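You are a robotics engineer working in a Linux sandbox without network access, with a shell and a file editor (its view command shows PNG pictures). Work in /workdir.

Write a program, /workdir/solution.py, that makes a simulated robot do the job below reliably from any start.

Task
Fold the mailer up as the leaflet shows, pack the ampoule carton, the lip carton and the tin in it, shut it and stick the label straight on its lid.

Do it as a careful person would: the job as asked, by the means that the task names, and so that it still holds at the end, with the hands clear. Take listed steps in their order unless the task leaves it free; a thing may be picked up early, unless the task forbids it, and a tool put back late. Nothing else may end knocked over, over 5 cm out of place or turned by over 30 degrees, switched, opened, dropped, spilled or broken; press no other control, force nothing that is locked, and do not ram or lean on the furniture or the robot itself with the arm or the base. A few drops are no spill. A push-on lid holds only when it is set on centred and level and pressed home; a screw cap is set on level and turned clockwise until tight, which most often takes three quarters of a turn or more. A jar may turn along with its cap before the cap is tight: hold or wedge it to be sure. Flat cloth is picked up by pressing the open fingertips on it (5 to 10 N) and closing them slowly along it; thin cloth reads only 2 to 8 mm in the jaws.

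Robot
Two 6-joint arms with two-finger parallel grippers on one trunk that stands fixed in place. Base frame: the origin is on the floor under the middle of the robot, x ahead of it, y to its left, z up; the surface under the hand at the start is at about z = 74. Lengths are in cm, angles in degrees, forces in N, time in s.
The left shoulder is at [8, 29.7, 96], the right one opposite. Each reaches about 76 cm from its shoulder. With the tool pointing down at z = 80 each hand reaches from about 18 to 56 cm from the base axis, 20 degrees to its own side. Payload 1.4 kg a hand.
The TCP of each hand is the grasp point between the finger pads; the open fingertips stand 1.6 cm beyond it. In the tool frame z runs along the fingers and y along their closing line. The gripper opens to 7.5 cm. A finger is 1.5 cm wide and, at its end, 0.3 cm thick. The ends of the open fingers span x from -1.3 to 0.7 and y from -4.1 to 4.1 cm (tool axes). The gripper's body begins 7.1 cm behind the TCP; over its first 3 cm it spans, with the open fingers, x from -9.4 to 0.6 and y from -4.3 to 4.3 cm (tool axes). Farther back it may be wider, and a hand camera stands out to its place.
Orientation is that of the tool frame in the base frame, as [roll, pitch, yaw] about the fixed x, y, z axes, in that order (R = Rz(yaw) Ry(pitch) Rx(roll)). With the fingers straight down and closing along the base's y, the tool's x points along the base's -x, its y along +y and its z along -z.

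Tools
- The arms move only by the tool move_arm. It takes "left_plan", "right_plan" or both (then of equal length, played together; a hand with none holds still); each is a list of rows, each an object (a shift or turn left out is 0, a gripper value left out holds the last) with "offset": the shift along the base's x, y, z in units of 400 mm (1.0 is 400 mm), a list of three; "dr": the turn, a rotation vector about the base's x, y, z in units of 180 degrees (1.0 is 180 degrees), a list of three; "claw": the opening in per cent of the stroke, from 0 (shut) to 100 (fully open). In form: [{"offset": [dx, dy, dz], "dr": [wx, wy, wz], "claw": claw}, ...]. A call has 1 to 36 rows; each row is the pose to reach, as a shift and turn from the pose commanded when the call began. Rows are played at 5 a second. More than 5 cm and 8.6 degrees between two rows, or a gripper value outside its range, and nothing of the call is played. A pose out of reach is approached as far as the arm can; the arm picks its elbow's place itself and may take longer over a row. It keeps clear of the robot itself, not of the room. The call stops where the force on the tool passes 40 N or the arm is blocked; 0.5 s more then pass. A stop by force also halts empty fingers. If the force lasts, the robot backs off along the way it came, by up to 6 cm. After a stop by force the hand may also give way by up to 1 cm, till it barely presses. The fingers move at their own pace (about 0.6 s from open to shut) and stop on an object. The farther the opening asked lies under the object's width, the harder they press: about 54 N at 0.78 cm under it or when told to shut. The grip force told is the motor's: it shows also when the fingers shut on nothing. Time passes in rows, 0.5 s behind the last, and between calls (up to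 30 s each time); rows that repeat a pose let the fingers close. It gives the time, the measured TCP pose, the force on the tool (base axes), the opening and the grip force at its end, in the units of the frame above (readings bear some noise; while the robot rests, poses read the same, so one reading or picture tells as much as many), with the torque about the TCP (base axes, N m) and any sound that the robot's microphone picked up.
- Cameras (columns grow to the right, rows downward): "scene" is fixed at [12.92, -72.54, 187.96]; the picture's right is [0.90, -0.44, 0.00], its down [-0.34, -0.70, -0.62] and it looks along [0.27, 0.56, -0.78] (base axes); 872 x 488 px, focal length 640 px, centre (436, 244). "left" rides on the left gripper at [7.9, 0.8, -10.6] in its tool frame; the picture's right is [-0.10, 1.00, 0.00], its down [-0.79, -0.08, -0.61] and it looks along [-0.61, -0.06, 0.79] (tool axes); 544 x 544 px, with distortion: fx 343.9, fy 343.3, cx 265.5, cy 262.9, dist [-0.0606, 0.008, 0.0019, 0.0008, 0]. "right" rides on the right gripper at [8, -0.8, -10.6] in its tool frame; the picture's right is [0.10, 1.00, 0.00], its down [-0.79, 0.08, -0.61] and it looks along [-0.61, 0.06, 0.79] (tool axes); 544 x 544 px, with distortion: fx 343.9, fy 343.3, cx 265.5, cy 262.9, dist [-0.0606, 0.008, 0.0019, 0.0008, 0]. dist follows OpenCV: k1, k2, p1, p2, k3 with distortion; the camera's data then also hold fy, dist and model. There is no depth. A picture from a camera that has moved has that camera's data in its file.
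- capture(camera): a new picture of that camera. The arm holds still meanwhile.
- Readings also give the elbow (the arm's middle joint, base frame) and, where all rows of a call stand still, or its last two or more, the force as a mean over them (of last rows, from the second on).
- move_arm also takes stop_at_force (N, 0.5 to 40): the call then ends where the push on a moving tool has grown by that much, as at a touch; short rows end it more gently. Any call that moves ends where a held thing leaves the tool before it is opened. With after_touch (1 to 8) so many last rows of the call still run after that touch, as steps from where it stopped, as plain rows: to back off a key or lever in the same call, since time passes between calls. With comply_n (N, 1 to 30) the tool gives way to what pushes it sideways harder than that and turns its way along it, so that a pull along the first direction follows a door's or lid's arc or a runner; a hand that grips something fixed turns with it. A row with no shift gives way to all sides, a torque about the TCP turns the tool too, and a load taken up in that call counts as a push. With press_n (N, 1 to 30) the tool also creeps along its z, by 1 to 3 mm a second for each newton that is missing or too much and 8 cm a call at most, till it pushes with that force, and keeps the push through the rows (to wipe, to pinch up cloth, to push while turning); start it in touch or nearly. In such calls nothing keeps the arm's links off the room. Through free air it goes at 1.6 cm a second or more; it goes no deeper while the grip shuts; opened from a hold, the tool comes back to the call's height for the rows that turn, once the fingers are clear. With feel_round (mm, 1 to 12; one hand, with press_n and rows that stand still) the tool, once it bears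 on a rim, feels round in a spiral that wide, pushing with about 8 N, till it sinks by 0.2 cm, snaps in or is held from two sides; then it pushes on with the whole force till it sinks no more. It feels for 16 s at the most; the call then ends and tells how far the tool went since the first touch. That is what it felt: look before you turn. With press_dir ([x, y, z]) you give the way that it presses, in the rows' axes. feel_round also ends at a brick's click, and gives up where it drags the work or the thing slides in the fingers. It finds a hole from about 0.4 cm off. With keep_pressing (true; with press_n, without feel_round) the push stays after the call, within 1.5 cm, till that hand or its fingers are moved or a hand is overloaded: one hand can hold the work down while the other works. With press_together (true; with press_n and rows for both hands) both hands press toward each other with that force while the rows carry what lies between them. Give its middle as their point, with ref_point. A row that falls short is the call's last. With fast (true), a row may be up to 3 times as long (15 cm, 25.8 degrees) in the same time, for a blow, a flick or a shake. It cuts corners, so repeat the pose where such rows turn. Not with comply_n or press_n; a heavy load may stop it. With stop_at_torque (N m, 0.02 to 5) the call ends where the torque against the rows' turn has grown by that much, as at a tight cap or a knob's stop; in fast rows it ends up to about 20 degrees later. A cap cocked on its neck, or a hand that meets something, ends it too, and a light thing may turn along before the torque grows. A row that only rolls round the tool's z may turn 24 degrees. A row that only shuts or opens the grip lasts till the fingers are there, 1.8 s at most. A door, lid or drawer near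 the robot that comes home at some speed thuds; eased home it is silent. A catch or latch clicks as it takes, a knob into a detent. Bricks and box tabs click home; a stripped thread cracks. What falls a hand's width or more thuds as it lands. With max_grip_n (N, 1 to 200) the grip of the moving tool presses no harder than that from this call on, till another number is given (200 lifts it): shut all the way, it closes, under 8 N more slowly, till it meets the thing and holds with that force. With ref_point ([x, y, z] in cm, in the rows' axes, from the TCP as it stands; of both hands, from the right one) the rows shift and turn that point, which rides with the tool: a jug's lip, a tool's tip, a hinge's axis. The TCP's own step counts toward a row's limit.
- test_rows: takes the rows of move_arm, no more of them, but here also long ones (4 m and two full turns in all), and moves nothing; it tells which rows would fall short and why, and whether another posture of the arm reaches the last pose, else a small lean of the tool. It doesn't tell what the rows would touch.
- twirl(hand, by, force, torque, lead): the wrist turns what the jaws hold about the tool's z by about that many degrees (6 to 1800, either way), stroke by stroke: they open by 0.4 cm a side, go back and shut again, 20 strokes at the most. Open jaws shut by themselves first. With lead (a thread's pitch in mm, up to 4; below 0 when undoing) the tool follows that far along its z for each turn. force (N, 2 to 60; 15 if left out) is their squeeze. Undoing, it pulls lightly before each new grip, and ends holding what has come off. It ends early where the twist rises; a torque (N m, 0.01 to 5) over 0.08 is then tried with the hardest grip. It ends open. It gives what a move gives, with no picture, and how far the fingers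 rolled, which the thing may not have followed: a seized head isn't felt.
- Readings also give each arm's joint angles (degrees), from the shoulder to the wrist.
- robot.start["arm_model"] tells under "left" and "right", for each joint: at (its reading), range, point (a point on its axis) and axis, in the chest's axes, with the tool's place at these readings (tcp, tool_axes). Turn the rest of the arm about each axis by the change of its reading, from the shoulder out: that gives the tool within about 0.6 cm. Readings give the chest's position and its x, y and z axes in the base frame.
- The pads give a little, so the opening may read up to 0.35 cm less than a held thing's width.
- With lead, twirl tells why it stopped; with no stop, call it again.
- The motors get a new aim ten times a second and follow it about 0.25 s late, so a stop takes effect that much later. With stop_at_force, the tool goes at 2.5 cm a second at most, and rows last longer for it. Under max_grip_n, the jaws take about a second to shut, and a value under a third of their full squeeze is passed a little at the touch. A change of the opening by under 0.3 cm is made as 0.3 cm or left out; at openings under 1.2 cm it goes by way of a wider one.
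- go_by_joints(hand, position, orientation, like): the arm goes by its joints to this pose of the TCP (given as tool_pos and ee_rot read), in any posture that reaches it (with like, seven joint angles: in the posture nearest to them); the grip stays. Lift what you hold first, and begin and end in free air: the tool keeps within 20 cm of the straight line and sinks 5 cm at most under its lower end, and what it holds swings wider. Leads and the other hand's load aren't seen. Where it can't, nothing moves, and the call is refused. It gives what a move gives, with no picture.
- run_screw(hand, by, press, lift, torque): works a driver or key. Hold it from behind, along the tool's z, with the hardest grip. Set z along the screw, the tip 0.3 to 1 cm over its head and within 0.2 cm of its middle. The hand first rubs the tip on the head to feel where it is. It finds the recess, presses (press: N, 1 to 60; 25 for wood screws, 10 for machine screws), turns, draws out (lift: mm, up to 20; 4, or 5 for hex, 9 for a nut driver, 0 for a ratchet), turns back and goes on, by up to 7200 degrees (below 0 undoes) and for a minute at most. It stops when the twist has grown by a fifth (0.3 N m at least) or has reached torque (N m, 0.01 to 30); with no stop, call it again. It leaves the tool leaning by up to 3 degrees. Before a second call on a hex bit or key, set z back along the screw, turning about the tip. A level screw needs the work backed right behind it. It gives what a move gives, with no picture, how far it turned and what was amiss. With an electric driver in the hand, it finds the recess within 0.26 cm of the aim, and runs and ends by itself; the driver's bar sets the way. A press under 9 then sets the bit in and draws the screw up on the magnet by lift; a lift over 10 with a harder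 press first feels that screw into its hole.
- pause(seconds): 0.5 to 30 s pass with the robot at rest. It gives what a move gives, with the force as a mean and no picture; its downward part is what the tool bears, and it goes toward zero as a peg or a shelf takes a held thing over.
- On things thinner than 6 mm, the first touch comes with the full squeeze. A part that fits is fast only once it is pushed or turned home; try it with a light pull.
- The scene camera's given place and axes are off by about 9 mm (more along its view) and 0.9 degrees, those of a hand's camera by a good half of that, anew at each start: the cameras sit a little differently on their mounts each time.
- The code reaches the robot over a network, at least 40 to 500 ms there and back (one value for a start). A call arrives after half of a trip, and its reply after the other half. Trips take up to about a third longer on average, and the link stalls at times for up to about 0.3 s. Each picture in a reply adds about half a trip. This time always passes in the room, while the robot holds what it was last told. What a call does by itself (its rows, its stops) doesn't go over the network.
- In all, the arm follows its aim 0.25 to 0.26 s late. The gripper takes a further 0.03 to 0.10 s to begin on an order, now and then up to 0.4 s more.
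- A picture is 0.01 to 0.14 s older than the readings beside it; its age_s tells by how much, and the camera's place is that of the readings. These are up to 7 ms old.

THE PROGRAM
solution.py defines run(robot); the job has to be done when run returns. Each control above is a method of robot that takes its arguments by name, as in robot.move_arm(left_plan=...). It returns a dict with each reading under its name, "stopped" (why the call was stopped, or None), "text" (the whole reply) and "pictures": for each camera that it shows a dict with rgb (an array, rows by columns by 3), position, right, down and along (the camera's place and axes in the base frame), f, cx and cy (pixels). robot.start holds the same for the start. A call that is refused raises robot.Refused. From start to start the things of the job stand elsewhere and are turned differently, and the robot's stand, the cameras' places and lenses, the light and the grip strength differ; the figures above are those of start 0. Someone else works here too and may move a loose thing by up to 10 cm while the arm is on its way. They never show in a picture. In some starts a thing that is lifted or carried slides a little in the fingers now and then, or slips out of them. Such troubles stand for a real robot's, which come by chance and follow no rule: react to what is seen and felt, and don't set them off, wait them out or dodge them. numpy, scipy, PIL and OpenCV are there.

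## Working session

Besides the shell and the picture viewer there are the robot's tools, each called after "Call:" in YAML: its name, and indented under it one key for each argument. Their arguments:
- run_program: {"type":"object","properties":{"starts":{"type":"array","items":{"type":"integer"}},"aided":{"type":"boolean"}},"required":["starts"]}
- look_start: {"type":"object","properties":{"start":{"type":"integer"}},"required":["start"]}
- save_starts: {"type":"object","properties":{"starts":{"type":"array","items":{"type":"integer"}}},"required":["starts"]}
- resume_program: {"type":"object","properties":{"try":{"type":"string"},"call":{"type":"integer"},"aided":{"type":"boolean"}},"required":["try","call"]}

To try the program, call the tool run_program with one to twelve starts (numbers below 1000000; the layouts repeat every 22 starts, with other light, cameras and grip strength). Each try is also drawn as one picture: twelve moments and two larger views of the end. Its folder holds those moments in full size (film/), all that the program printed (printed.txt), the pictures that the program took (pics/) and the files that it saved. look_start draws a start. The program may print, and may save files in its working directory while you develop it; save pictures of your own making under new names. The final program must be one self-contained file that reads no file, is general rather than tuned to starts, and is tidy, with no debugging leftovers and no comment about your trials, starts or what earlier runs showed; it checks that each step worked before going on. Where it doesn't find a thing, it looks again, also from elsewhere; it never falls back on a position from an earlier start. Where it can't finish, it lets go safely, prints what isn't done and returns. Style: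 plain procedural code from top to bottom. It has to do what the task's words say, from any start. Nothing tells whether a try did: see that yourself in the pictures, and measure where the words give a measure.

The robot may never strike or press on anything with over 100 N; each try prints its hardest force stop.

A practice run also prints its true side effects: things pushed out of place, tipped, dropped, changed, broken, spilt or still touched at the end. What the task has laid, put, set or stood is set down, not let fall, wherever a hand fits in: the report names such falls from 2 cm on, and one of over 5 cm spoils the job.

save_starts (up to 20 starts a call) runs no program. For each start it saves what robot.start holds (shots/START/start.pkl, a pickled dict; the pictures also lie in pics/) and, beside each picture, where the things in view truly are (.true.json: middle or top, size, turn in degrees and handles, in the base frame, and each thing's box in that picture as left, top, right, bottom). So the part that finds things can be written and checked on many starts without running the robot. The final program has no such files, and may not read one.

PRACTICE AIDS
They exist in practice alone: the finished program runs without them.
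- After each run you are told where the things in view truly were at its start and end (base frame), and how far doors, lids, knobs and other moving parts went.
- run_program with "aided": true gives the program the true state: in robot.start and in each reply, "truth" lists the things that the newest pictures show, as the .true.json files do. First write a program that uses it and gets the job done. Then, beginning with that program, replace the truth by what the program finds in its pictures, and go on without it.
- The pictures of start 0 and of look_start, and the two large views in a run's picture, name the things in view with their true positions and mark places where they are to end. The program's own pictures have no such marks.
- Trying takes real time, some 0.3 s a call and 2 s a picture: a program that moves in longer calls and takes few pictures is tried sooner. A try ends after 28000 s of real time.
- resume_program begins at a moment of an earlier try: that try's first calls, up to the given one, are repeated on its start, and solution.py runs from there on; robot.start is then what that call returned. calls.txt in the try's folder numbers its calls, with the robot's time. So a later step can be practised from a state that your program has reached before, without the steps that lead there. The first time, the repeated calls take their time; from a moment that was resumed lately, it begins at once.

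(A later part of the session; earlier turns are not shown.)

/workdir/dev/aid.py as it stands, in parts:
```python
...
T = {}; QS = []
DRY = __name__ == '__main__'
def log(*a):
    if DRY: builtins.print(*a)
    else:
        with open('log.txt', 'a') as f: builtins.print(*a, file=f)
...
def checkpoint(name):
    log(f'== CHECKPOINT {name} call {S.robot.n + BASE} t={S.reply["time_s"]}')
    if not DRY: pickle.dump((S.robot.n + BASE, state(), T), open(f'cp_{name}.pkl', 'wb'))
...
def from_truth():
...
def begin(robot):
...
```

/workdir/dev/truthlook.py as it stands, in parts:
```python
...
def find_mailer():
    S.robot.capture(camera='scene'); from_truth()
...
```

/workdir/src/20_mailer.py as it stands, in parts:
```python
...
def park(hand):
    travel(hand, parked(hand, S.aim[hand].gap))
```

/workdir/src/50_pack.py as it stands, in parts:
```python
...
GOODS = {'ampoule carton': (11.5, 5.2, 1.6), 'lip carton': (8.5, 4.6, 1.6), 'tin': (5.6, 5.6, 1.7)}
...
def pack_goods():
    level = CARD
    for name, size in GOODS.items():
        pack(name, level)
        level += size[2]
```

```bash
cd /workdir && cat src/40_fold.py
```

```text
# ---------------------------------------------------------------- laying the blank straight

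def room_round(pose):
    """The room between the flat blank at this pose and the tray or the feeder."""
    points = placed(pose, BLANK_OUTLINE)
    rooms = []
    for name in ('tray', 'feeder'):
        local = (points - placed(S.places[name], np.zeros(3))) @ about(Z, S.places[name][2])
        beyond = np.abs(local[:, :2]) - np.array(SIZES[name][:2]) / 2
        rooms.append((length(np.maximum(beyond, 0)) + np.minimum(beyond.max(1), 0)).min())
    return rooms


def work_pose(x):
    """The straight pose at this distance that leaves most room beside the side flaps and suits both arms."""
    def cost(y):
        tray, feeder = room_round((x, y, -90))
        return 3 * max(4.5 - tray, 0) + 3 * max(6 - feeder, 0) + 0.25 * abs(y)
    return np.array([x, min(np.arange(-22, 22, 0.5), key=cost), -90])


def next_pose(goal):
    """Where the next drag should take the blank: nearer to the goal, clear of the other things, on the table."""
    turn = wrap(goal[2] - S.mailer[2])
    turn /= np.ceil(max(abs(turn), 1) / 40)

    def cost(pose):
        total = 0.2 * length(pose[:2] - goal[:2])
        for share in (0.35, 0.7, 1):
            on_way = S.mailer + share * (pose - S.mailer)
            ahead = placed(on_way, BLANK_OUTLINE)[:, 0]
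            total += sum(max(1.5 - room, 0) for room in room_round(on_way))
            total += max(max(BEAM[0] + 1.5, S.edge - 7) - ahead.min(), 0) + max(ahead.max() - S.edge - 46.5, 0)
        return total
    shifts = np.arange(-10, 10.1, 1.25)
    return min((np.array([goal[0] + dx, goal[1] + dy, S.mailer[2] + turn]) for dx, dy in product(shifts, shifts)), key=cost)


def drag(target):
    """Both hands press on the card and carry it over the table to the target pose."""
    start = S.mailer.copy()
    poses = [start + share * (target - start) for share in np.linspace(0, 1, 5)]
    spots = list(product(np.linspace(-4.5, 4.5, 4), (1, 3, 8)))
    if S.folds.get('front wall', 0) < 5:
        spots += [*product((-15, -12, -8, 8, 12, 15), (-2, 1, 3)), *product((-6, 0, 6), (-9, -3, 15))]
    spots = np.pad(spots, ((0, 0), (0, 1)))
    tracks = np.array([placed(pose, spots) for pose in poses])
    middle = tracks[2].mean(0)
    plans = {}
    for hand in HANDS:
        liked = np.array([min(middle[0] - 2, 42), 0.7 * middle[1] - 9 * OUTWARD[hand], TABLE])
        off_table = np.maximum(S.edge + 3 - tracks[..., 0].min(0), 0)
        track = tracks[:, np.argmin(length(tracks[2] - liked) + 9 * off_table)]

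        def make(lean, forward, yaw):
            R = tool(lean, forward, yaw)
            ahead = about(Z, 90) @ (track[-1] - track[0]) * (OUTWARD[hand], 1, 0)
            pull = 3.8 * ahead / max(length(ahead), 0.5)
            steps = ([(track[0], 9, 0), (track[0], 1.5, 0), (track[0], -0.1, 0), (track[0], -0.1, -8 * Z)]
                     + [(p, -0.1, pull - 8 * Z) for p in track] + [(track[-1], -0.1, -7 * Z), (track[-1], 0, 0), (track[-1], 9, 0)])
            return [at(hand, (0, 0, CARD + dip(R) + z), R, push=push + np.zeros(3), pose=(*p[:2], -90)) for p, z, push in steps]
        other = swept('left', plans['left']) if plans else None
        plans[hand] = make(**choose(hand, make, obstacles(), other, lean=(25, 35, 15), forward=(10, 20, 30, 0), yaw=(0, 20, 40)))
    arrive({hand: ways[0] for hand, ways in plans.items()})
    for part, cm in ((slice(1, 2), 3), (slice(2, -1), 0.9), (slice(-1, None), 3)):
        if not move({hand: ways[part] for hand, ways in plans.items()}, cm, settle=0):
            raise Failed('the hands were stopped while they moved the blank')
    S.mailer = target


def arrive(goals):
    """Brings both hands to their goals, the one first that the other is less in the way of."""
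    cloud = obstacles()
    costs = {hand: trouble(hand, [goal], cloud, standing(OTHER[hand])) for hand, goal in goals.items()}
    order = sorted(goals, key=costs.get)
    if costs[order[0]] > 6:
        park(order[1])
    for hand in order:
        travel(hand, goals[hand])


def lay_straight(x):
    for _ in range(9):
        goal = work_pose(x)
        if length(goal[:2] - S.mailer[:2]) < 1.5 and abs(wrap(goal[2] - S.mailer[2])) < 5:
            return
        drag(next_pose(goal))
        find_mailer()
    raise Failed('the blank could not be laid straight')


# ---------------------------------------------------------------- creasing flaps that lie on the table

def hold_down(hand, places, avoid, sweeps=(), force=25):
    """Presses the mailer on the table with the shut fingers, out of the way of the other hand's waypoints."""
    def make(place, lean, forward, yaw):
        R = tool(lean, forward, yaw)
        return [at(hand, (*place, z + CARD + dip(R)), R, push=push)
                for z, push in ((9, (0, 0, 0)), (1.8, (0, 0, 0)), (-0.1, (0, 0, 0)), (-0.1, (0, 0, -force)))]
    chosen = choose(hand, make, obstacles(sweeps=sweeps), swept(OTHER[hand], avoid),
                    place=places, lean=(20, 30, 10, 40), forward=(10, 0, 20, -10), yaw=(0, -25, 25, -50, 50))
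    arrive({hand: make(**chosen)[0], OTHER[hand]: avoid[0]})
    look(hand)
    ways = make(**chosen)
    stroke(hand, ways[:2], cm=3, settle=0)
    stroke(hand, ways[2:], cm=0.7)


def let_go(hand):
    here = S.aim[hand]
    stroke(hand, [shifted(here, 0.3 * Z), shifted(here, 8.5 * Z)], cm=2.5, settle=0)


# A flap that lies on the table: a point of its hinge, the way it runs from there and how far.
Flap = namedtuple('Flap', 'hinge runs span')


def round_hinge(flap, angle, radius, behind=0.45, lowest=0.5):
    """The place just behind the flap's outer face at this angle and distance from its hinge."""
    c, s = cos_sin(angle)
    place = flap.hinge + flap.runs * (radius * c + behind * s)
    return place + Z * max(CARD / 2 + radius * s - behind * c, lowest)


def leaning(flap, R, lean):
    return about(np.cross(flap.runs, Z), -lean) @ R


def pry_ways(hand, flap, R, floor=0.0, edge=0.0):
    """The upright finger meets the table beside the flap, pushes on its edge and lifts it by friction."""
    def beside(out, z, inward=0, down=0):
        return at(hand, flap.hinge + flap.runs * (flap.span + 0.3 + out) + z * Z, R, push=-inward * flap.runs - down * Z)
    lift = []
    for angle in np.linspace(0, 48, 4):
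        c, s = cos_sin(angle)
        lift.append(at(hand, flap.hinge + flap.runs * (0.3 + edge + flap.span * c) + Z * (floor + 0.3 + flap.span * s), R,
                       push=-7.5 * (c * flap.runs + 0.3 * s * Z)))
    return SimpleNamespace(over=[beside(1.3, 9), beside(1.3, 3)], touch=[beside(1.3, dip(R)), beside(1.3, dip(R) - 0.1, down=6)],
                           push=[beside(1.3, floor, 2, 4), beside(0, floor, 10, 4), beside(0, floor, 7.5, 3)], lift=lift,
                           leave=[beside(0.5, 0.75 * flap.span + 0.5), beside(1.8, 0.6 * flap.span)])


def joined(parts):
    return [way for ways in vars(parts).values() for way in ways]


def pry(hand, flap, R):
    stroke(hand, pry_ways(hand, flap, R).over, cm=3)
    look(hand)
    ways = pry_ways(hand, flap, R)
    stroke(hand, ways.over[1:] + ways.touch, cm=0.8)
    floor = tip_on_mailer(hand)[2]
    stroke(hand, pry_ways(hand, flap, R, floor).push, cm=0.6)
    edge = np.clip((tip_on_mailer(hand) - flap.hinge) @ flap.runs - flap.span - 0.3, -0.8, 0.8)
    ways = pry_ways(hand, flap, R, floor, edge)
    stroke(hand, ways.lift, cm=1.6, settle=0)
    stroke(hand, ways.leave, cm=2)


def scoop_ways(hand, flap, R, leans, radius, top):
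    """The leaning finger gets under the raised edge and carries the flap round its hinge to the top angle."""
    def way(angle, distance, push=(0, 0, 0)):
        tilted = leaning(flap, R, np.interp(angle, (0, 70), leans))
        return at(hand, round_hinge(flap, angle, distance, lowest=dip(tilted) + 0.15), tilted, push=push)
    span = flap.span
    enter = [way(30, span + 3), way(0, span + 1.5), way(0, span - 0.6), way(20, span - 0.9), way(40, span - 1.4)]
    carry = [way(angle, radius) for angle in np.linspace(60, top, 2 + int(top - 60) // 18)]
    if top < 170:
        return SimpleNamespace(enter=enter, carry=carry, leave=[way(top - 25, span), way(top - 40, span + 3)])
    return SimpleNamespace(enter=enter, carry=carry + [way(top + 3, radius, -4 * Z)],
                           leave=[way(150, radius), way(120, radius), way(95, radius + 0.5), way(72, span + 0.5), way(62, span + 4)])


def crease(hand, name, flap, postures, leans, radius, top, hold_places, pressed=0.0):
    """Lifts a flap off the table and folds it to the top angle, while the other hand holds the blank down."""
    cloud = obstacles(without=[name])
    upright = choose(hand, lambda R: joined(pry_ways(hand, flap, R)), cloud, None, R=postures)['R']
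    scoop = choose(hand, lambda R, leans: joined(scoop_ways(hand, flap, R, leans, radius, top)), cloud, None, R=postures, leans=leans)
    path = joined(pry_ways(hand, flap, upright)) + joined(scoop_ways(hand, flap, radius=radius, top=top, **scoop))
    hold_down(OTHER[hand], hold_places, path, [{name: angle} for angle in np.arange(90, top + 1, 40)])
    for _ in range(3):
        pry(hand, flap, upright)
        look(hand)
        if raised(name):
            break
    ways = scoop_ways(hand, flap, radius=radius, top=top, **scoop)
    stroke(hand, ways.enter[:1], cm=3, settle=0)
    stroke(hand, ways.enter[1:] + ways.carry, settle=1 + round(5 * pressed))
    stroke(hand, ways.leave, cm=1.8)
    look(hand)
    let_go(OTHER[hand])


def raised(name):
    return True


def fold_front_wall():
    flap = Flap(np.array([2.5, -FLOOR_V, 0]), -Y, WALL)
    crease('right', 'front wall', flap, [tool(lean, spin=90) for lean in (12, 20, 5)], [(25, 35), (15, 30), (8, 25), (4, 15)],
           4.8, 172, [(0, 3.8), (1, 3.8), (2, 4.2)])


def lift_side_flap(hand):
    flap = Flap(np.array([17.5, 0, 0]), X, FLAP_U - 17.5)
    crease(hand, hand + ' inner wall', flap, [tool(0, forward, yaw) for yaw in (0, 15) for forward in (5, 12, 18)],
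           [(45, 45), (35, 40), (25, 35)], 5, 85, [(3, 0), (5, 0)])


def fold_back_ear(hand):
    flap = Flap(np.array([EAR_U, 8.5, 0]), X, 5.1)
    crease(hand, hand + ' back ear', flap, [tool(0, forward, yaw) for yaw in (0, 15, 25) for forward in (8, 15, 22)],
           [(45, 45), (35, 40), (25, 35)], 3.5, 172, [(3, 4), (5, 3.5)], pressed=1.5)


# ---------------------------------------------------------------- folding flaps that stand

def pinch_fold_ways(hand, hinge, runs, toward, R, radius, start, force=0.0, room=0.5):
    """One open finger leads a standing flap round its hinge; then both press it flat on the panel it hangs on."""
    def way(angle, push=0.0, behind=0.5):
        c, s = cos_sin(angle)
        height = radius * s - behind * c
        gap = height + room if angle > 95 else radius + room + 0.2
        return at(hand, hinge + runs * (radius * c + behind * s) + toward * height, R, gap, push * (toward * c - runs * s), toward)

    def off(near):
        return shifted(near, -6.5 * near.R[:, 2])
    first = min(start, 20) - 25
    return SimpleNamespace(
        enter=[off(way(first)), way(first)],
        carry=[way(angle, force * (angle > start + 10)) for angle in (*np.linspace(first, 90, 6)[1:], 110, 130)],
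        shut=[way(150, force), at(hand, hinge - 0.85 * radius * runs + 0.15 * toward, R)],
        leave=[way(150), way(130), way(110), way(90, behind=1.0), off(way(90, behind=1.0))])


def hold_front_wall(hand, avoid):
    """Takes the front wall from above, sets it a little short of upright and presses it on the table."""
    def make(u, lean):
        R = about(X, 4) @ tool(lean, spin=90)
        return [at(hand, (u, -FLOOR_V - 0.25, z), R, gap, (0, 0, -down))
                for z, gap, down in ((10, 4, 0), (3.8, 4, 0), (3.8, 0, 0), (3.8, 0, 14))]
    chosen = choose(hand, make, obstacles(without=['front wall']), swept(OTHER[hand], avoid), u=(3.5, 5), lean=(15, 25))
    arrive({hand: make(**chosen)[0], OTHER[hand]: avoid[0]})
    look(hand)
    ways = make(**chosen)
    stroke(hand, ways[:2], cm=2.5)
    grip(hand, 0)
    stroke(hand, ways[3:])


def release(hand, gap=4, back=7):
    stroke(hand, [shifted(S.aim[hand], 0)], settle=0)
    grip(hand, gap)
    stroke(hand, [shifted(S.aim[hand], back * Z)], cm=2.5, settle=0)


def fold_front_ear(hand):
    name = hand + ' front ear'

    def make(lean, forward):
        hinge = np.array([EAR_U + 0.3, -FLOOR_V - 0.15, 2.6])
        return pinch_fold_ways(hand, hinge, X, Y, tool(lean, forward, spin=90), 3.6, S.folds.get(name, 0))
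    chosen = choose(hand, lambda **choice: joined(make(**choice)), obstacles(without=[name, 'front wall']), None,
                    lean=(28, 20, 12), forward=(6, 0))
    hold_front_wall(OTHER[hand], joined(make(**chosen)))
    look(hand)
    ways = make(**chosen)
    stroke(hand, ways.enter, cm=2.5, settle=0)
    stroke(hand, ways.carry + ways.shut[:1])
    grip(hand, 0, force=15)
    stroke(hand, ways.leave, max_grip_n=200)
    look(hand)
    release(OTHER[hand])
```

```bash
cd /workdir && cat src/45_walls.py src/50_pack.py src/55_lid.py && cat dev/t6.py dev/t7.py dev/t9.py dev/truthlook.py dev/t1.py
```

```text
# ---------------------------------------------------------------- the back wall and the double side walls

def back_wall_ways(hand, start, end, forward):
    """The fingers take the standing back ear from above and turn with it round the back wall's hinge."""
    def way(angle, gap=0.0, back_off=0.0):
        R = tool(0, forward + angle - start)
        pinch = np.array([EAR_U + 0.2, FLOOR_V, CARD / 2]) + about(X, angle) @ (0, 4.9, 2.9)
        return at(hand, pinch + (1.2 - back_off) * R[:, 2], R, gap)
    return SimpleNamespace(take=[way(start, 4, 7), way(start, 4, 4), way(start, 4)],
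                           carry=[way(angle) for angle in np.linspace(start, end, 9)],
                           back=[way(angle) for angle in np.linspace(end, 0.5 * (end - 5), 4)],
                           leave=[way(0.5 * (end - 5), 4), way(0.5 * (end - 5), 4, 7)])


def raise_back_wall(hand):
    """Raises the back wall in two goes, as the wrist cannot turn far enough in one, and keeps hold of it."""
    path = joined(back_wall_ways(hand, 0, 64, -2)) + joined(back_wall_ways(hand, 27, 86, -2))
    hold_down(OTHER[hand], [(3, -1), (5, -1), (1, -1)], path, [{'back wall': angle} for angle in (30, 60, 75, 88)], force=8)
    for end in (64, 86):
        stroke(hand, back_wall_ways(hand, S.folds.get('back wall', 0), end, -2).take[:1], cm=2.5)
        look(hand)
        ways = back_wall_ways(hand, S.folds.get('back wall', 0), end, -2)
        stroke(hand, ways.take, cm=2)
        grip(hand, 0, force=40)
        stroke(hand, ways.carry, degrees=5)
        look(hand)
        if end < 80:
            stroke(hand, ways.back)
            grip(hand, 4)
            stroke(hand, ways.leave, cm=2.5)
            expect(back_wall=27)
    expect(back_wall=86)
    let_go(OTHER[hand])


def roll_ways(hand, forward):
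    """The shut fingers raise the side flap; then one holds the outer wall while the other leads the inner wall down."""
    flap = Flap(np.array([FLOOR_U, -0.7, 0]), X, FLAP_U - FLOOR_U)

    def behind(angle, radius, lean, gap):
        R = tool(lean, forward)
        return at(hand, round_hinge(flap, angle, radius, lowest=1.0), R, gap, finger=Z)

    def astride(outer, inner):
        across = np.array(inner) - outer
        R = tool(np.degrees(np.arctan2(across[1], -across[0])), forward)
        return at(hand, ((outer[0] + inner[0]) / 2, flap.hinge[1], (outer[1] + inner[1]) / 2), R, length(across))
    return SimpleNamespace(
        enter=[behind(25, 18, 45, 0), behind(0, 16, 45, 0), behind(0, 12, 45, 0)],
        carry=[behind(20, 11.3, 50, 0), behind(40, 10.8, 58, 2.5), behind(55, 10.6, 62, 5), behind(72, 10.6, 62, 7.3),
               behind(88, 10.6, 62, 7.3), astride((10.5, 3.6), (7.2, 10.2))],
        roll=[astride((10.45, 3.6), (6.1, 8.8)), astride((10.45, 3.6), (5.7, 7.1)), astride((10.45, 3.6), (6, 5.4)),
              astride((10.45, 3.4), (6.8, 3.7))])


def roll_side(hand):
    parts = [f'{hand} {name}' for name in ('outer wall', 'wall top', 'inner wall', 'front ear', 'back ear')]
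    chosen = choose(hand, lambda forward: joined(roll_ways(hand, forward)), obstacles(without=parts), standing(OTHER[hand]),
                    forward=(28, 24, 20, 15))
    travel(hand, roll_ways(hand, **chosen).enter[0])
    look(hand)
    ways = roll_ways(hand, **chosen)
    stroke(hand, ways.enter, cm=1.8)
    stroke(hand, ways.carry + ways.roll)
    seat_tabs(hand, tool(0, chosen['forward']))
    expect(**{hand + ' outer wall': 90, hand + ' wall top': 84, hand + ' inner wall': 96})


def seat_tabs(hand, R):
    """A firm pinch brings the tabs over the floor's slots; a light one slides down the wall and draws them in."""
    def way(z, gap, down=0):
        return at(hand, (FLOOR_U + 0.1 - max(gap, 0.9) / 2, 0, z), R, gap, (0, 0, -down))
    clicks = S.clicks
    for squeeze in (9, 7, 12, 9):
        stroke(hand, [way(1.4, 3.4), way(1.4, 3.4, 3), way(1.4, 0, 5)], cm=0.8, settle=2)
        stroke(hand, [way(1.3, 1.5), way(3.3, 1.5)])
        grip(hand, 0, force=squeeze, wait=1)
        log('grasp', S.reply[hand + '_grasp_force'])
        for down in range(11, 32, 3):
            stroke(hand, [way(3.3, 0, down)])
            if S.clicks >= clicks + 2 or tip_on_mailer(hand)[2] < 1.7:
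                break
        stroke(hand, [way(tip_on_mailer(hand)[2] + 0.3, 0, 9)], max_grip_n=200)
        if S.clicks > clicks or DRY:
            return
    raise Failed(f'the tabs of the {hand} wall did not click home')


# ---------------------------------------------------------------- packing

# Length, width and height, in the order of packing.
GOODS = {'ampoule carton': (11.5, 5.2, 1.6), 'lip carton': (8.5, 4.6, 1.6), 'tin': (5.6, 5.6, 1.7)}
TRAY_FLOOR = 0.4
STACK_V = 1.0


def on_thing(hand, pose, bottom, hold, tilt, gap, up=0.0, down=0.0):
    """A waypoint with the fingers across a thing's width. The hold is the hand's lean and its place along the thing."""
    R = about(X, tilt) @ tool(hold[0], spin=90)
    place = (hold[1], -0.6 * up * np.tan(np.radians(tilt)), bottom + 0.3 + dip(R) + 2.4 * abs(R[2, 1]) + up)
    return at(hand, place, R, gap, (0, 0, -down), pose=pose)


def taking_ways(hand, name, hold, turn, tilt):
    wide = min(GOODS[name][1] + 1.8, FULL_GAP)
    return [on_thing(hand, S.goods[name] + (0, 0, turn), TRAY_FLOOR, hold, tilt, gap, up)
            for gap, up in ((wide, 7), (wide, 2.2), (wide, 0), (0, 0), (0, 9))]


def laying_ways(hand, name, level, hold, turn, tilt):
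    width = GOODS[name][1]
    pose = np.array([*placed(S.mailer, (0, STACK_V, 0))[:2], S.mailer[2] + turn])
    return [on_thing(hand, pose, level, hold, tilt, gap, up, down) for gap, up, down in
            ((width, 9.5 - level, 0), (width, 1.2, 0), (width, -0.15, 2), (width + 0.8, 0, 0), (width + 0.8, 9.5 - level, 0))]


def plan_packing(hand, name, level):
    """The hold, and the turn and tilt for taking and for laying, that are the least trouble."""
    long, wide = GOODS[name][:2]
    turns = range(0, 360, 30) if long == wide else (0, 180)
    turns_in_box = (0, -10, 10, 180, 170, 190) if long > 2 * FLOOR_V - 1 else (90, 270, 0, 180)
    cloud, other = obstacles(without=['tray']), standing(OTHER[hand])
    options = []
    for hold in product((25, 35, 45, 15, 0), {0, 0.33 * (long - wide)}):
        take = min((trouble(hand, taking_ways(hand, name, hold, turn, tilt), cloud, other) + 0.6 * abs(tilt), turn, tilt)
                   for turn, tilt in product(turns, (0, 7, -7)))
        lay = min((trouble(hand, laying_ways(hand, name, level, hold, turn, tilt), cloud, other)
                   + 0.2 * abs(tilt) + 0.1 * abs(wrap(turn, 90)), turn, tilt) for turn, tilt in product(turns_in_box, (0, 6, -6, 12, -12)))
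        options.append((take[0] + lay[0] + 0.5 * hold[1] + 0.02 * abs(hold[0] - 25), hold, take[1:], lay[1:]))
    log(name, min(options))
    return min(options)[1:]


def pack(name, level):
    hand = 'left'
    long, wide = GOODS[name][:2]
    hold, take, lay = plan_packing(hand, name, level)
    travel(hand, taking_ways(hand, name, hold, *take)[0])
    look(hand)
    ways = taking_ways(hand, name, hold, *take)
    stroke(hand, ways[:2], cm=2.5, settle=0)
    stroke(hand, ways[2:3], cm=0.8)
    grip(hand, 0, force=18, wait=0.6)
    stroke(hand, ways[4:], cm=2, carrying=True)
    local = np.outer(np.linspace(-1, 1, 3) * (long - wide) / 2 - hold[1], about(Y, hold[0])[:, 0])
    S.load[hand] = np.c_[local, np.full(3, wide / 2)]
    travel(hand, laying_ways(hand, name, level, hold, *lay)[0]._replace(gap=0), carrying=True)
    S.load[hand] = NO_LOAD
    look(hand)
    ways = laying_ways(hand, name, level, hold, *lay)
    stroke(hand, [way._replace(gap=0) for way in ways[:2]], cm=2, carrying=True)
    stroke(hand, [ways[2]._replace(gap=0)], cm=0.5, settle=2)
    grip(hand, ways[3].gap)
    stroke(hand, ways[3:], cm=2)
    look(hand)


def pack_goods():
    level = CARD
    for name, size in GOODS.items():
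        pack(name, level)
        level += size[2]


# ---------------------------------------------------------------- the lid

LID_HINGE = np.array([0, FLOOR_V + 0.1, WALL + CARD / 2])
LID = TUCK_V - LID_V


def on_lid(hand, angle, place, R, gap=0.0, push=(0, 0, 0), finger=None):
    """A waypoint that is given for the upright lid and has turned forward with it by this angle."""
    turn = about(X, angle)
    return at(hand, LID_HINGE + turn @ place, turn @ R, gap, turn @ push, None if finger is None else turn @ finger)


def hold_lid(hand, avoid):
    """Takes the upright lid from the side, across its flat wing."""
    def make(lean, s):
        R = tool(lean, spin=90)
        return [on_lid(hand, 0, (7.2, 0, s) - back * R[:, 2], R, gap) for back, gap in ((9.5, 4.5), (0, 4.5), (0, 0))]
    chosen = choose(hand, make, obstacles(without=['lid', hand + ' wing']), swept(OTHER[hand], avoid), lean=(68, 60, 76), s=(6, 5))
    arrive({hand: make(**chosen)[0], OTHER[hand]: avoid[0]})
    look(hand)
    stroke(hand, make(**chosen)[:2], cm=2.5)
    grip(hand, 0)


def let_lid_go(hand):
    grip(hand, 3.5)
    stroke(hand, [shifted(S.aim[hand], -9.5 * S.aim[hand].R[:, 2])], cm=2.5, settle=0)


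def fold_tuck_flap(hand):
    def make(lean, u):
        return pinch_fold_ways(hand, LID_HINGE + (u, 0, LID), Z, -Y, tool(lean, spin=90), 4.6, S.folds.get('tuck flap', 0), 3.5, 1.3)
    chosen = choose(hand, lambda **choice: joined(make(**choice)), obstacles(without=['tuck flap', 'lid', hand + ' wing']), None,
                    lean=(45, 52, 60), u=(4, 5))
    hold_lid(OTHER[hand], joined(make(**chosen)))
    look(hand)
    ways = make(**chosen)
    stroke(hand, ways.enter, cm=2.5, settle=0)
    for way in ways.carry: stroke(hand, [way])
    let_lid_go(OTHER[hand])
    stroke(hand, ways.shut, settle=15)
    for way in ways.leave: stroke(hand, [way])
    expect(tuck_flap=100)
    look(hand)


def wing_ways(hand):
    def make(lean, s):
        return pinch_fold_ways(hand, LID_HINGE + (WING_U + 0.2, 0, s), X, -Y, tool(lean, spin=90), 4.2, S.folds.get(hand + ' wing', 0), 2.2, 1.3)
    chosen = choose(hand, lambda **choice: joined(make(**choice)), obstacles(without=[hand + ' wing', 'lid']), None, lean=(80, 72, 86), s=(5.5, 4.8))
    return lambda: make(**chosen)


def fold_wing(hand, make):
    travel(hand, make().enter[0])
    look(hand)
    ways = make()
    stroke(hand, ways.enter, cm=2.5, settle=0)
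    for way in ways.carry + ways.shut: stroke(hand, [way])
    expect(**{hand + ' wing': 172})
    return ways.leave


def fold_wings():
    right, left = wing_ways('right'), wing_ways('left')
    hold_lid('left', joined(right()))
    leave = {'right': fold_wing('right', right)}
    let_lid_go('left')
    leave['left'] = fold_wing('left', left)
    for hand in HANDS:
        stroke(hand, leave[hand])
        expect(**{hand + ' wing': 98})
        look(hand)


def shutting_ways(hand, lean, u):
    """The open fingers sit over the lid's front corner and carry it down; one then presses the lid home."""
    R = tool(lean, spin=90)

    def astride(angle, up=0.0, behind=0.0, radial=0.0, force=0.0):
        return on_lid(hand, angle, (u, CARD / 2 + behind, LID - 1.6 + dip(R) + up), R, 4.6 + behind, (0, -force, -radial), Y)

    def on_top(angle, forward, share, force, up=0.0):
        R = about(X, forward - angle) @ tool(12 + share * (lean - 12), spin=90)
        return on_lid(hand, angle, (u, CARD / 2 + 0.2 + up, LID - 2), R, 7.4, (0, -force, 0), Y)
    return SimpleNamespace(
        enter=[astride(0, 4, 1.5), astride(0, 0.6, 1.5), astride(0, 0.3)],
        carry=[astride(angle, radial=2, force=1.5) for angle in (5, 15, 25, 35, 45, 52, 58, 63, 68)],
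        press=[on_top(70, 50, 0.7, 2), on_top(76, 35, 0.3, 3), on_top(83, 25, 0, 4), on_top(90, 20, 0, 6),
               on_top(90, 20, 0, 14), on_top(90, 20, 0, 22)],
        leave=[on_top(90, 20, 0, 0), on_top(90, 20, 0, 0, 8)])


def shut_lid(hand):
    chosen = choose(hand, lambda **choice: joined(shutting_ways(hand, **choice)),
                    obstacles(without=['lid', 'tuck flap', 'left wing', 'right wing']), standing(OTHER[hand]), lean=(30, 40, 50), u=(2, 4))
    travel(hand, shutting_ways(hand, **chosen).enter[0])
    look(hand)
    ways = shutting_ways(hand, **chosen)
    stroke(hand, ways.enter, cm=2)
    for way in ways.carry + ways.press + ways.leave: stroke(hand, [way])
    expect(lid=90, tuck_flap=90)
    look(hand)
def run(robot):
    global VERBOSE
    begin(robot); from_truth()
    flap = Flap(np.array([5.0, -FLOOR_V, 0]), -Y, WALL); h='right'
    R = tool(0, 0, spin=90)
    R2 = tool(15, 10, spin=90)
    def carry(angle, radius=5.6, F=0, u=6.5):
        c, s = cos_sin(angle)
        f = Flap(np.array([u, -FLOOR_V, 0]), -Y, WALL)
        return at(h, round_hinge(f, angle, radius), R2, push=F * (s * Y + c * Z))
    hold_down('left', [(-1, 3.8), (0, 3.8), (1, 3.8)], joined(pry_ways(h, flap, R)) + [carry(a) for a in (90, 130, 172)], [{'front wall': 90}], force=18)
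    stroke('left', [S.aim['left']._replace(push=S.aim['left'].push - 4 * X)])
    VERBOSE = 0
    def tip(): return tip_on_mailer(h) - S.aim[h].gap / 2 * Y
    def say(tag):
        log(tag, S.reply['time_s'], 'tip', tip(), 'F', S.reply['right_ft_force'], 'L', S.reply['left_ft_force'], angles(S.reply), T.get('mailer front wall', {}).get('now'))
    def way(r, z, inward=0, down=0, lean=0, yaw=12, fwd=11, gap=6):
        R = about(Z, -yaw) @ about(X, fwd) @ tool(lean, spin=90)
        return at(h, flap.hinge + flap.runs * r + (z + 0.5 * abs(R[2, 0])) * Z + 0.55 * (1 - cos_sin(lean)[0]) * X, R, gap, -inward * flap.runs - down * Z, finger=-Y)
    F = 7.5
    for mode in ('cam', 'lift'):
        stroke(h, [way(8.3, 3, lean=-3)], cm=3); look(h)
        stroke(h, [way(8.3, 0.1, lean=-3), way(8.3, 0, 0, 6, lean=-3)], cm=0.8)
        floor = tip()[2] - 3 * np.sin(np.radians(11))
        stroke(h, [way(8.3, floor, 2, 4, -3), way(6.9, floor, 9, 4, -3), way(6.9, floor, F, 4, -3)], cm=0.6); say('pushed')
        edge = np.clip((tip() - flap.hinge) @ flap.runs - flap.span, -0.8, 0.8)
        log('floor edge', floor, edge)
        z, down = (floor, 3) if mode == 'cam' else (floor + 0.8, 0)
        if mode == 'lift': stroke(h, [way(6.8 + edge, z + 0.2, F, down, -3)], settle=0); say('up')
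        for lean, yaw in ((18, 12), (38, 12), (38, -15)):
            stroke(h, [way(6.8 + edge, z, F, down, lean, yaw)], settle=0); say('cam')
        look(h)
        for angle in np.arange(12, 73, 12):
            c, s = cos_sin(angle)
            stroke(h, [way(edge + 6.8 * c - 0.1, floor - 0.9 + 6.8 * s, F * (1 - angle / 250), -min(angle / 10, 2), 38 - angle / 3, -15 + angle / 5, 11 + min(angle / 3, 8), 6 - angle / 20)], cm=1.6, settle=0); say('lift')
            if not DRY and angle > 20 and T['mailer front wall']['now'] < 3: break
        else: break
        stroke(h, [way(6, 6), way(8.3, 6)], cm=2)
    else: return
    checkpoint('up'); look(h)
    c, s = cos_sin(72)
    stroke(h, [way(6.8 * c + 2.5, 7.5, 0, 0, 15, 0, 10, 2.4), way(6.8 * c + 5, 9, 0, 0, 15, 0, 10, 0)]); look(h)
    stroke(h, [carry(20, 8.5), carry(15, 6.5), carry(40, 6, 2), carry(60, 5.6, 3)])
    for angle, F in ((80, 4), (100, 5), (120, 6), (140, 7), (160, 8), (175, 9)):
        stroke(h, [carry(angle, F=F)]); say('carry %d' % angle)
    stroke(h, [carry(175, F=15)]); say('press')
    stroke(h, [carry(175, F=6), carry(150, F=4), carry(120, F=2), carry(95), carry(80), carry(70, 8)]); say('back')
    look(h); let_go('left'); checkpoint('front')
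def run(robot):
    begin(robot); from_truth()
    stroke('right', [S.aim['right']._replace(push=-9 * Z)])
    roll_side('left'); checkpoint('roll1')
    stroke('right', [shifted(S.aim['right'], 0)])
    grip('right', 3); stroke('right', [shifted(S.aim['right'], -4 * S.aim['right'].R[:, 2] + 3 * Z), shifted(S.aim['right'], -6 * S.aim['right'].R[:, 2] + 8 * Z)], cm=2); expect(back_wall=84)
    roll_side('right'); checkpoint('roll2')
    release('left'); release('right'); look('left'); look('right'); park('left'); park('right'); look('left'); look('right'); find_mailer(); checkpoint('box')
BOX = {'front wall': 89, 'back wall': 89, **{f'{h} {n}': a for h in HANDS for n, a in (('front ear', 90), ('back ear', 90), ('outer wall', 90), ('wall top', 84), ('inner wall', 96))}}
def angles(r):
    d = {t['name'].replace('mailer ', ''): t for t in r.get('truth') or []}
    m = d.get('mailer')
    return (f"{m['centre'][0]},{m['centre'][1]},{m['yaw']:.0f} t{m.get('tilt')} " if m else '') + ' '.join(short(n) + ':%.0f' % t['now'] for n, t in sorted(d.items()) if 'now' in t and ('lid' in n or 'tuck' in n))
def run(robot):
    begin(robot); from_truth()
    if DRY and not RESUME:
        S.mailer = work_pose(max(S.edge + 8, 38)); S.folds.update(BOX); log(S.mailer)
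        for h in HANDS: S.aim[h] = S.sent[h] = parked(h, 4)
    if BASE < 280:
        pack_goods()
        for n in GOODS: DRY or log(n, T[n]["centre"], T[n]["yaw"], T[n]["tilt"])
        checkpoint('packed')
    fold_tuck_flap('right'); checkpoint('tuck')
    fold_wings(); checkpoint('wings')
    park('left'); shut_lid('right'); park('right'); find_mailer(); checkpoint('shut')
def look(hand):
    S.robot.capture(camera=hand); from_truth()
def find_mailer():
    S.robot.capture(camera='scene'); from_truth()
if DRY:
    def tip_on_mailer(hand): return (S.aim[hand].p - placed(S.mailer, np.zeros(3))) @ about(Z, S.mailer[2]) * (OUTWARD[hand], 1, 1)
def expect(**k):
    if DRY: S.folds.update({a.replace('_', ' '): b for a, b in k.items()})
def run(robot):
    begin(robot); from_truth()
    lay_straight(max(S.edge + 14.5, 36.5)); checkpoint('straight')
    fold_front_wall(); expect(front_wall=92); checkpoint('front')
    fold_front_ear('right'); expect(right_front_ear=98)
    fold_front_ear('left'); expect(left_front_ear=98); checkpoint('frontears')
    if S.mailer[0] > max(S.edge + 7, 40) + 2: lay_straight(max(S.edge + 7, 40))
    for h in ('right', 'left'):
        lift_side_flap(h); expect(**{h + ' inner wall': 15, h + ' wall top': 15, h + ' outer wall': 8})
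        fold_back_ear(h); expect(**{h + ' back ear': 98})
    checkpoint('flat')
```

```bash
cd /workdir && cat > dev/t10.py <<'EOF'
def run(robot):
    begin(robot); from_truth()
    pack_goods()
    for n in GOODS: DRY or log(n, T[n]["centre"], T[n]["yaw"], T[n]["tilt"])
    park('left'); find_mailer()
    checkpoint('packed')
EOF
dev/mk dev/t10.py -r runs/052_start1/cp_box.pkl -d 1
```

```text
--- start 1
ampoule carton (np.float64(4.957101223951934), (25, 0), (0, 0), (0, 12))
lip carton (0.2, (35, 0), (0, 0), (90, 0))
tin (0.2, (35, 0), (0, 0), (90, 0))
dry ok 79.4 s 41 calls 10 looks
```

Call:
resume_program:
  try: "052_start1"
  call: 275
  aided: true

```text
start 1: the program ran to its end; ended at 519 s after 41 calls; force stops 0; side effects: none; picture: runs/053_start1/film.png
truly, at the start (base frame, cm): mailer middle [40.7, -3.7, 74.1], turned -99.0 degrees; ampoule carton middle [54.5, 28.5, 75.2], turned -88.0 degrees; mailer inside top [41.1, -3.8, 74.3], turned -99.0 degrees; lip carton middle [36.5, 28.5, 75.2], turned -88.0 degrees; tin middle [43.8, 28.5, 75.2], turned -90.0 degrees; label middle [47.0, -42.6, 81.5], turned -90.0 degrees; label feeder middle [51.3, -42.6, 77.7], turned -90.0 degrees; mailer right inner wall middle [37.5, -24.7, 74.1], turned to 0.0 degrees (shut 90.0, open 0.0); mailer right wall top middle [38.1, -21.0, 74.1], turned to 0.0 degrees (shut 90.0, open 0.0); goods tray middle [47.0, 28.5, 74.6], turned -90.0 degrees; mailer right outer wall middle [38.7, -17.3, 74.1], turned to -0.0 degrees (shut 90.0, open 0.0); mailer right front ear middle [30.0, -14.8, 74.1], turned to -0.0 degrees (shut 90.0, open 0.0); mailer right back ear middle [47.6, -17.4, 74.1], turned to 0.0 degrees (shut 90.0, open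 0.0); mailer left inner wall middle [43.9, 17.2, 74.1], turned to 0.0 degrees (shut 90.0, open 0.0); mailer left front ear middle [33.8, 10.0, 74.1], turned to -0.0 degrees (shut 90.0, open 0.0); mailer left wall top middle [43.4, 13.6, 74.1], turned to 0.0 degrees (shut 90.0, open 0.0)
truly, at the end (base frame, cm): mailer middle [37.8, -7.2, 74.1], turned -91.0 degrees; ampoule carton middle [38.8, -6.6, 75.1], turned 179.0 degrees; mailer inside top [38.2, -7.2, 74.3], turned -91.0 degrees; lip carton middle [38.9, -6.6, 76.7], turned -1.0 degrees; tin middle [38.7, -6.9, 78.3], turned -2.0 degrees; label middle [47.0, -42.6, 81.5], turned -90.0 degrees; mailer right lid wing middle [43.5, -19.0, 86.4], turned to 0.3 degrees (shut 90.0, open 0.0); mailer right wall top middle [37.6, -17.2, 81.0], turned to 81.3 degrees (shut 90.0, open 0.0); mailer right front ear middle [34.5, -17.1, 77.4], turned to 89.5 degrees (shut 90.0, open 0.0); mailer right outer wall middle [37.6, -17.5, 77.6], turned to 89.6 degrees (shut 90.0, open 0.0); mailer right inner wall middle [37.6, -16.8, 77.7], turned to 98.0 degrees (shut 90.0, open 0.0); mailer tuck flap middle [44.1, -7.3, 95.0], turned to -0.4 degrees (shut 90.0, open 0.0); mailer lid middle [43.7, -7.3, 86.4], turned to -1.5 degrees (shut 90.0, open 0.0); goods tray middle [47.0, 28.4, 74.6], turned -90.0 degrees; mailer front wall middle [32.1, -7.1, 77.5], turned to 89.2 degrees (shut 90.0, open 0.0); mailer left lid wing middle [44.0, 4.4, 86.4], turned to -0.3 degrees (shut 90.0, open 0.0)
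truly, parts that move: mailer right inner wall turns from 90 (shut) to 0 (open) degrees: 0 at the start, 0 to 104.3 on the way, 98 at the end; mailer right wall top turns from 90 (shut) to 0 (open) degrees: 0 at the start, 0 to 98.5 on the way, 81.3 at the end; mailer right outer wall turns from 90 (shut) to 0 (open) degrees: -0 at the start, -0 to 90.1 on the way, 89.6 at the end; mailer right front ear turns from 90 (shut) to 0 (open) degrees: -0 at the start, -0 to 92.2 on the way, 89.5 at the end; mailer right back ear turns from 90 (shut) to 0 (open) degrees: 0 at the start, 0 to 91.3 on the way, 89.5 at the end; mailer left inner wall turns from 90 (shut) to 0 (open) degrees: 0 at the start, 0 to 111.1 on the way, 98.4 at the end; mailer left front ear turns from 90 (shut) to 0 (open) degrees: -0 at the start, -0 to 93.7 on the way, 89.5 at the end; mailer left wall top turns from 90 (shut) to 0 (open) degrees: 0 at the start, 0 to 96.6 on the way, 80.9 at the end
```

```bash
cd /workdir && dev/lg - | cut -c1-150
```

```text
runs/053_start1
ampoule carton (np.float64(4.957101223951934), (25, 0), (0, 0), (0, 12))
#277 cap l 38.1,-7.2,-92 t0 fw:89 rbe:90 rfe:90 riw:98 row:90 rwT:81
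#278 pack l tip 36.4 15.0 2.8 err 0.2 -0.1 -0.3 F -0 1 3 g7.0 | 38.1,-7.2,-92 t0 fw:89 rbe:90 rfe:90 riw:98 row:90 rwT:81
#279 pack l tip 36.5 15.0 0.7 err 0.2 -0.1 -0.2 F -0 -4 2 g7.0 | 38.1,-7.2,-92 t0 fw:89 rbe:90 rfe:90 riw:98 row:90 rwT:81
#280 pack l tip 36.6 15.1 0.7 err 0.3 -0.1 -0.2 F 0 -2 3 g5.16 | 38.1,-7.2,-92 t0 fw:89 rbe:90 rfe:90 riw:98 row:90 rwT:81
#281 pack l tip 36.6 14.9 9.4 err 0.4 -0.2 -0.5 F -1 -1 -4 g5.16 | 38.1,-7.2,-92 t0 fw:89 rbe:90 rfe:90 riw:98 row:90 rwT:81
#283 cap l 38.1,-7.2,-92 t0 bw:89 fw:89 liw:98 low:90 lwT:81 riw:98 rwT:81
#284 pack l tip 0.2 0.8 2.3 err 0.2 -0.1 -0.3 F -0 -0 1 g5.16 | 38.1,-7.2,-92 t0 bw:89 fw:89 liw:98 low:90 lwT:81 rbe:90 rfe:90 riw:98 row:90
#285 pack l tip 0.4 0.7 1.3 err 0.4 -0.3 0.1 F -1 -1 7 g5.16 | 38.0,-7.2,-91 t0 bw:89 fw:89 liw:98 low:90 lwT:81 rbe:90 rfe:90 riw:98 row:90
#286 pack l tip 0.2 0.9 1.5 err 0.2 -0.2 0.3 F -2 1 0 g5.96 | 37.8,-7.2,-91 t0 bw:89 fw:89 liw:98 low:90 lwT:81 rbe:90 rfe:90 riw:98 row:90
#287 pack l tip -0.1 -0.2 10.4 err -0.1 -0.1 -0.2 F 0 1 -1 g5.96 | 37.8,-7.2,-91 t0 bw:89 fw:89 liw:98 low:90 lwT:81 riw:98 rwT:81
#288 cap l 37.8,-7.2,-91 t0 bw:89 fw:89 liw:98 low:90 lwT:81 riw:98 rwT:81
lip carton (0.2, (35, 0), (0, 0), (90, 0))
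#290 cap l 37.8,-7.2,-91 t0 lwT:81 rbe:90 rfe:90 riw:98 row:90 rwT:81
#291 pack l tip 35.7 -2.3 3.1 err 0.1 -0.4 -0.1 F 0 0 2 g6.26 | 37.8,-7.2,-91 t0 low:90 lwT:81 rbe:90 rfe:90 riw:98 row:90 rwT:81
#292 pack l tip 35.7 -2.0 0.7 err 0.0 -0.1 -0.3 F 1 -0 2 g6.26 | 37.8,-7.2,-91 t0 liw:98 low:90 rbe:90 rfe:90 riw:98 row:90 rwT:81
#293 pack l tip 35.6 -2.1 0.7 err -0.0 -0.1 -0.3 F 1 -1 1 g4.56 | 37.8,-7.2,-91 t0 liw:98 low:90 rbe:90 rfe:90 riw:98 row:90 rwT:81
#294 pack l tip 35.6 -2.1 10.0 err -0.0 -0.2 0.0 F -0 0 -2 g4.56 | 37.8,-7.2,-91 t0 lwT:81 rbe:90 rfe:90 riw:98 row:90 rwT:81
#296 cap l 37.8,-7.2,-91 t0 bw:89 fw:89 liw:98 low:90 lwT:81 riw:98 row:90 rwT:81
#297 pack l tip 0.4 1.0 3.5 err 0.4 -0.0 -0.2 F -1 -1 1 g4.56 | 37.8,-7.2,-91 t0 bw:89 fw:89 liw:98 low:90 lwT:81 rbe:90 rfe:90 riw:98 row:90 rwT:81
#298 pack l tip 0.3 0.9 2.6 err 0.3 -0.1 0.3 F 4 -4 6 g4.56 | 37.8,-7.2,-91 t0 bw:89 fw:89 liw:98 low:90 lwT:81 rbe:90 rfe:90 riw:98 row:90 rwT:81
#299 pack l tip 0.3 0.9 2.5 err 0.3 -0.1 0.2 F 4 -4 6 g5.36 | 37.8,-7.2,-91 t0 bw:89 fw:89 liw:98 low:90 lwT:81 rbe:90 rfe:90 riw:98 row:90 rwT:81
#300 pack l tip 0.2 1.3 9.9 err 0.2 0.3 -0.1 F 0 -1 -2 g5.36 | 37.8,-7.2,-91 t0 bw:89 fw:89 liw:98 low:90 lwT:81 riw:98 row:90 rwT:81
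#301 cap l 37.8,-7.2,-91 t0 bw:89 fw:89 liw:98 low:90 lwT:81 riw:98 row:90 rwT:81
tin (0.2, (35, 0), (0, 0), (90, 0))
#303 cap l 37.8,-7.2,-91 t0 rbe:90 rfe:90 riw:98 row:90 rwT:81
#304 pack l tip 35.7 5.4 2.8 err -0.1 -0.0 -0.4 F 2 3 0 g7.16 | 37.8,-7.2,-91 t0 rbe:90 rfe:90 riw:98 row:90 rwT:81
#305 pack l tip 35.6 5.2 0.7 err -0.2 -0.1 -0.3 F 2 0 2 g7.16 | 37.8,-7.2,-91 t0 low:90 rbe:90 rfe:90 riw:98 row:90 rwT:81
#306 pack l tip 35.6 5.3 0.7 err -0.2 -0.0 -0.3 F 1 -1 3 g5.52 | 37.8,-7.2,-91 t0 low:90 rbe:90 rfe:90 riw:98 row:90 rwT:81
#307 pack l tip 35.5 5.4 10.0 err -0.3 -0.0 -0.0 F -1 -1 -3 g5.52 | 37.8,-7.2,-91 t0 rbe:90 rfe:90 riw:98 row:90 rwT:81
#309 cap l 37.8,-7.2,-91 t0 bw:89 fw:89 liw:98 low:90 lwT:81 rfe:90 riw:98 row:90 rwT:81
#310 pack l tip 0.3 0.7 4.8 err 0.3 -0.3 -0.5 F -0 -1 0 g5.52 | 37.8,-7.2,-91 t0 bw:89 fw:89 liw:98 low:90 lwT:81 rbe:90 rfe:90 riw:98 row:90 rwT:81
#311 pack l tip 0.0 0.8 4.2 err 0.0 -0.2 0.3 F -0 -1 6 g5.52 | 37.8,-7.2,-91 t0 bw:89 fw:89 liw:98 low:90 lwT:81 rbe:90 rfe:90 riw:98 row:90 rwT:81
#312 pack l tip 0.3 0.6 3.4 err 0.3 -0.4 -0.6 F -1 -1 2 g6.38 | 37.8,-7.2,-91 t0 bw:89 fw:89 liw:98 low:90 lwT:81 rbe:90 rfe:90 riw:98 row:90 rwT:81
#313 pack l tip 0.1 1.2 10.1 err 0.1 0.2 -0.0 F 0 0 -2 g6.38 | 37.8,-7.2,-91 t0 bw:89 fw:89 liw:98 low:90 lwT:81 riw:98 row:90 rwT:81
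#314 cap l 37.8,-7.2,-91 t0 bw:89 fw:89 liw:98 low:90 lwT:81 riw:98 row:90 rwT:81
ampoule carton [38.8, -6.6, 75.1] 179.0 0
lip carton [38.9, -6.6, 76.7] -1.0 0
tin [38.7, -6.9, 78.3] -2.0 0
#316 cap s 37.8,-7.2,-91 t0 fw:89 rbe:90 rfe:90 riw:98 row:90 rwT:81
== CHECKPOINT packed call 316 t=518.9
```

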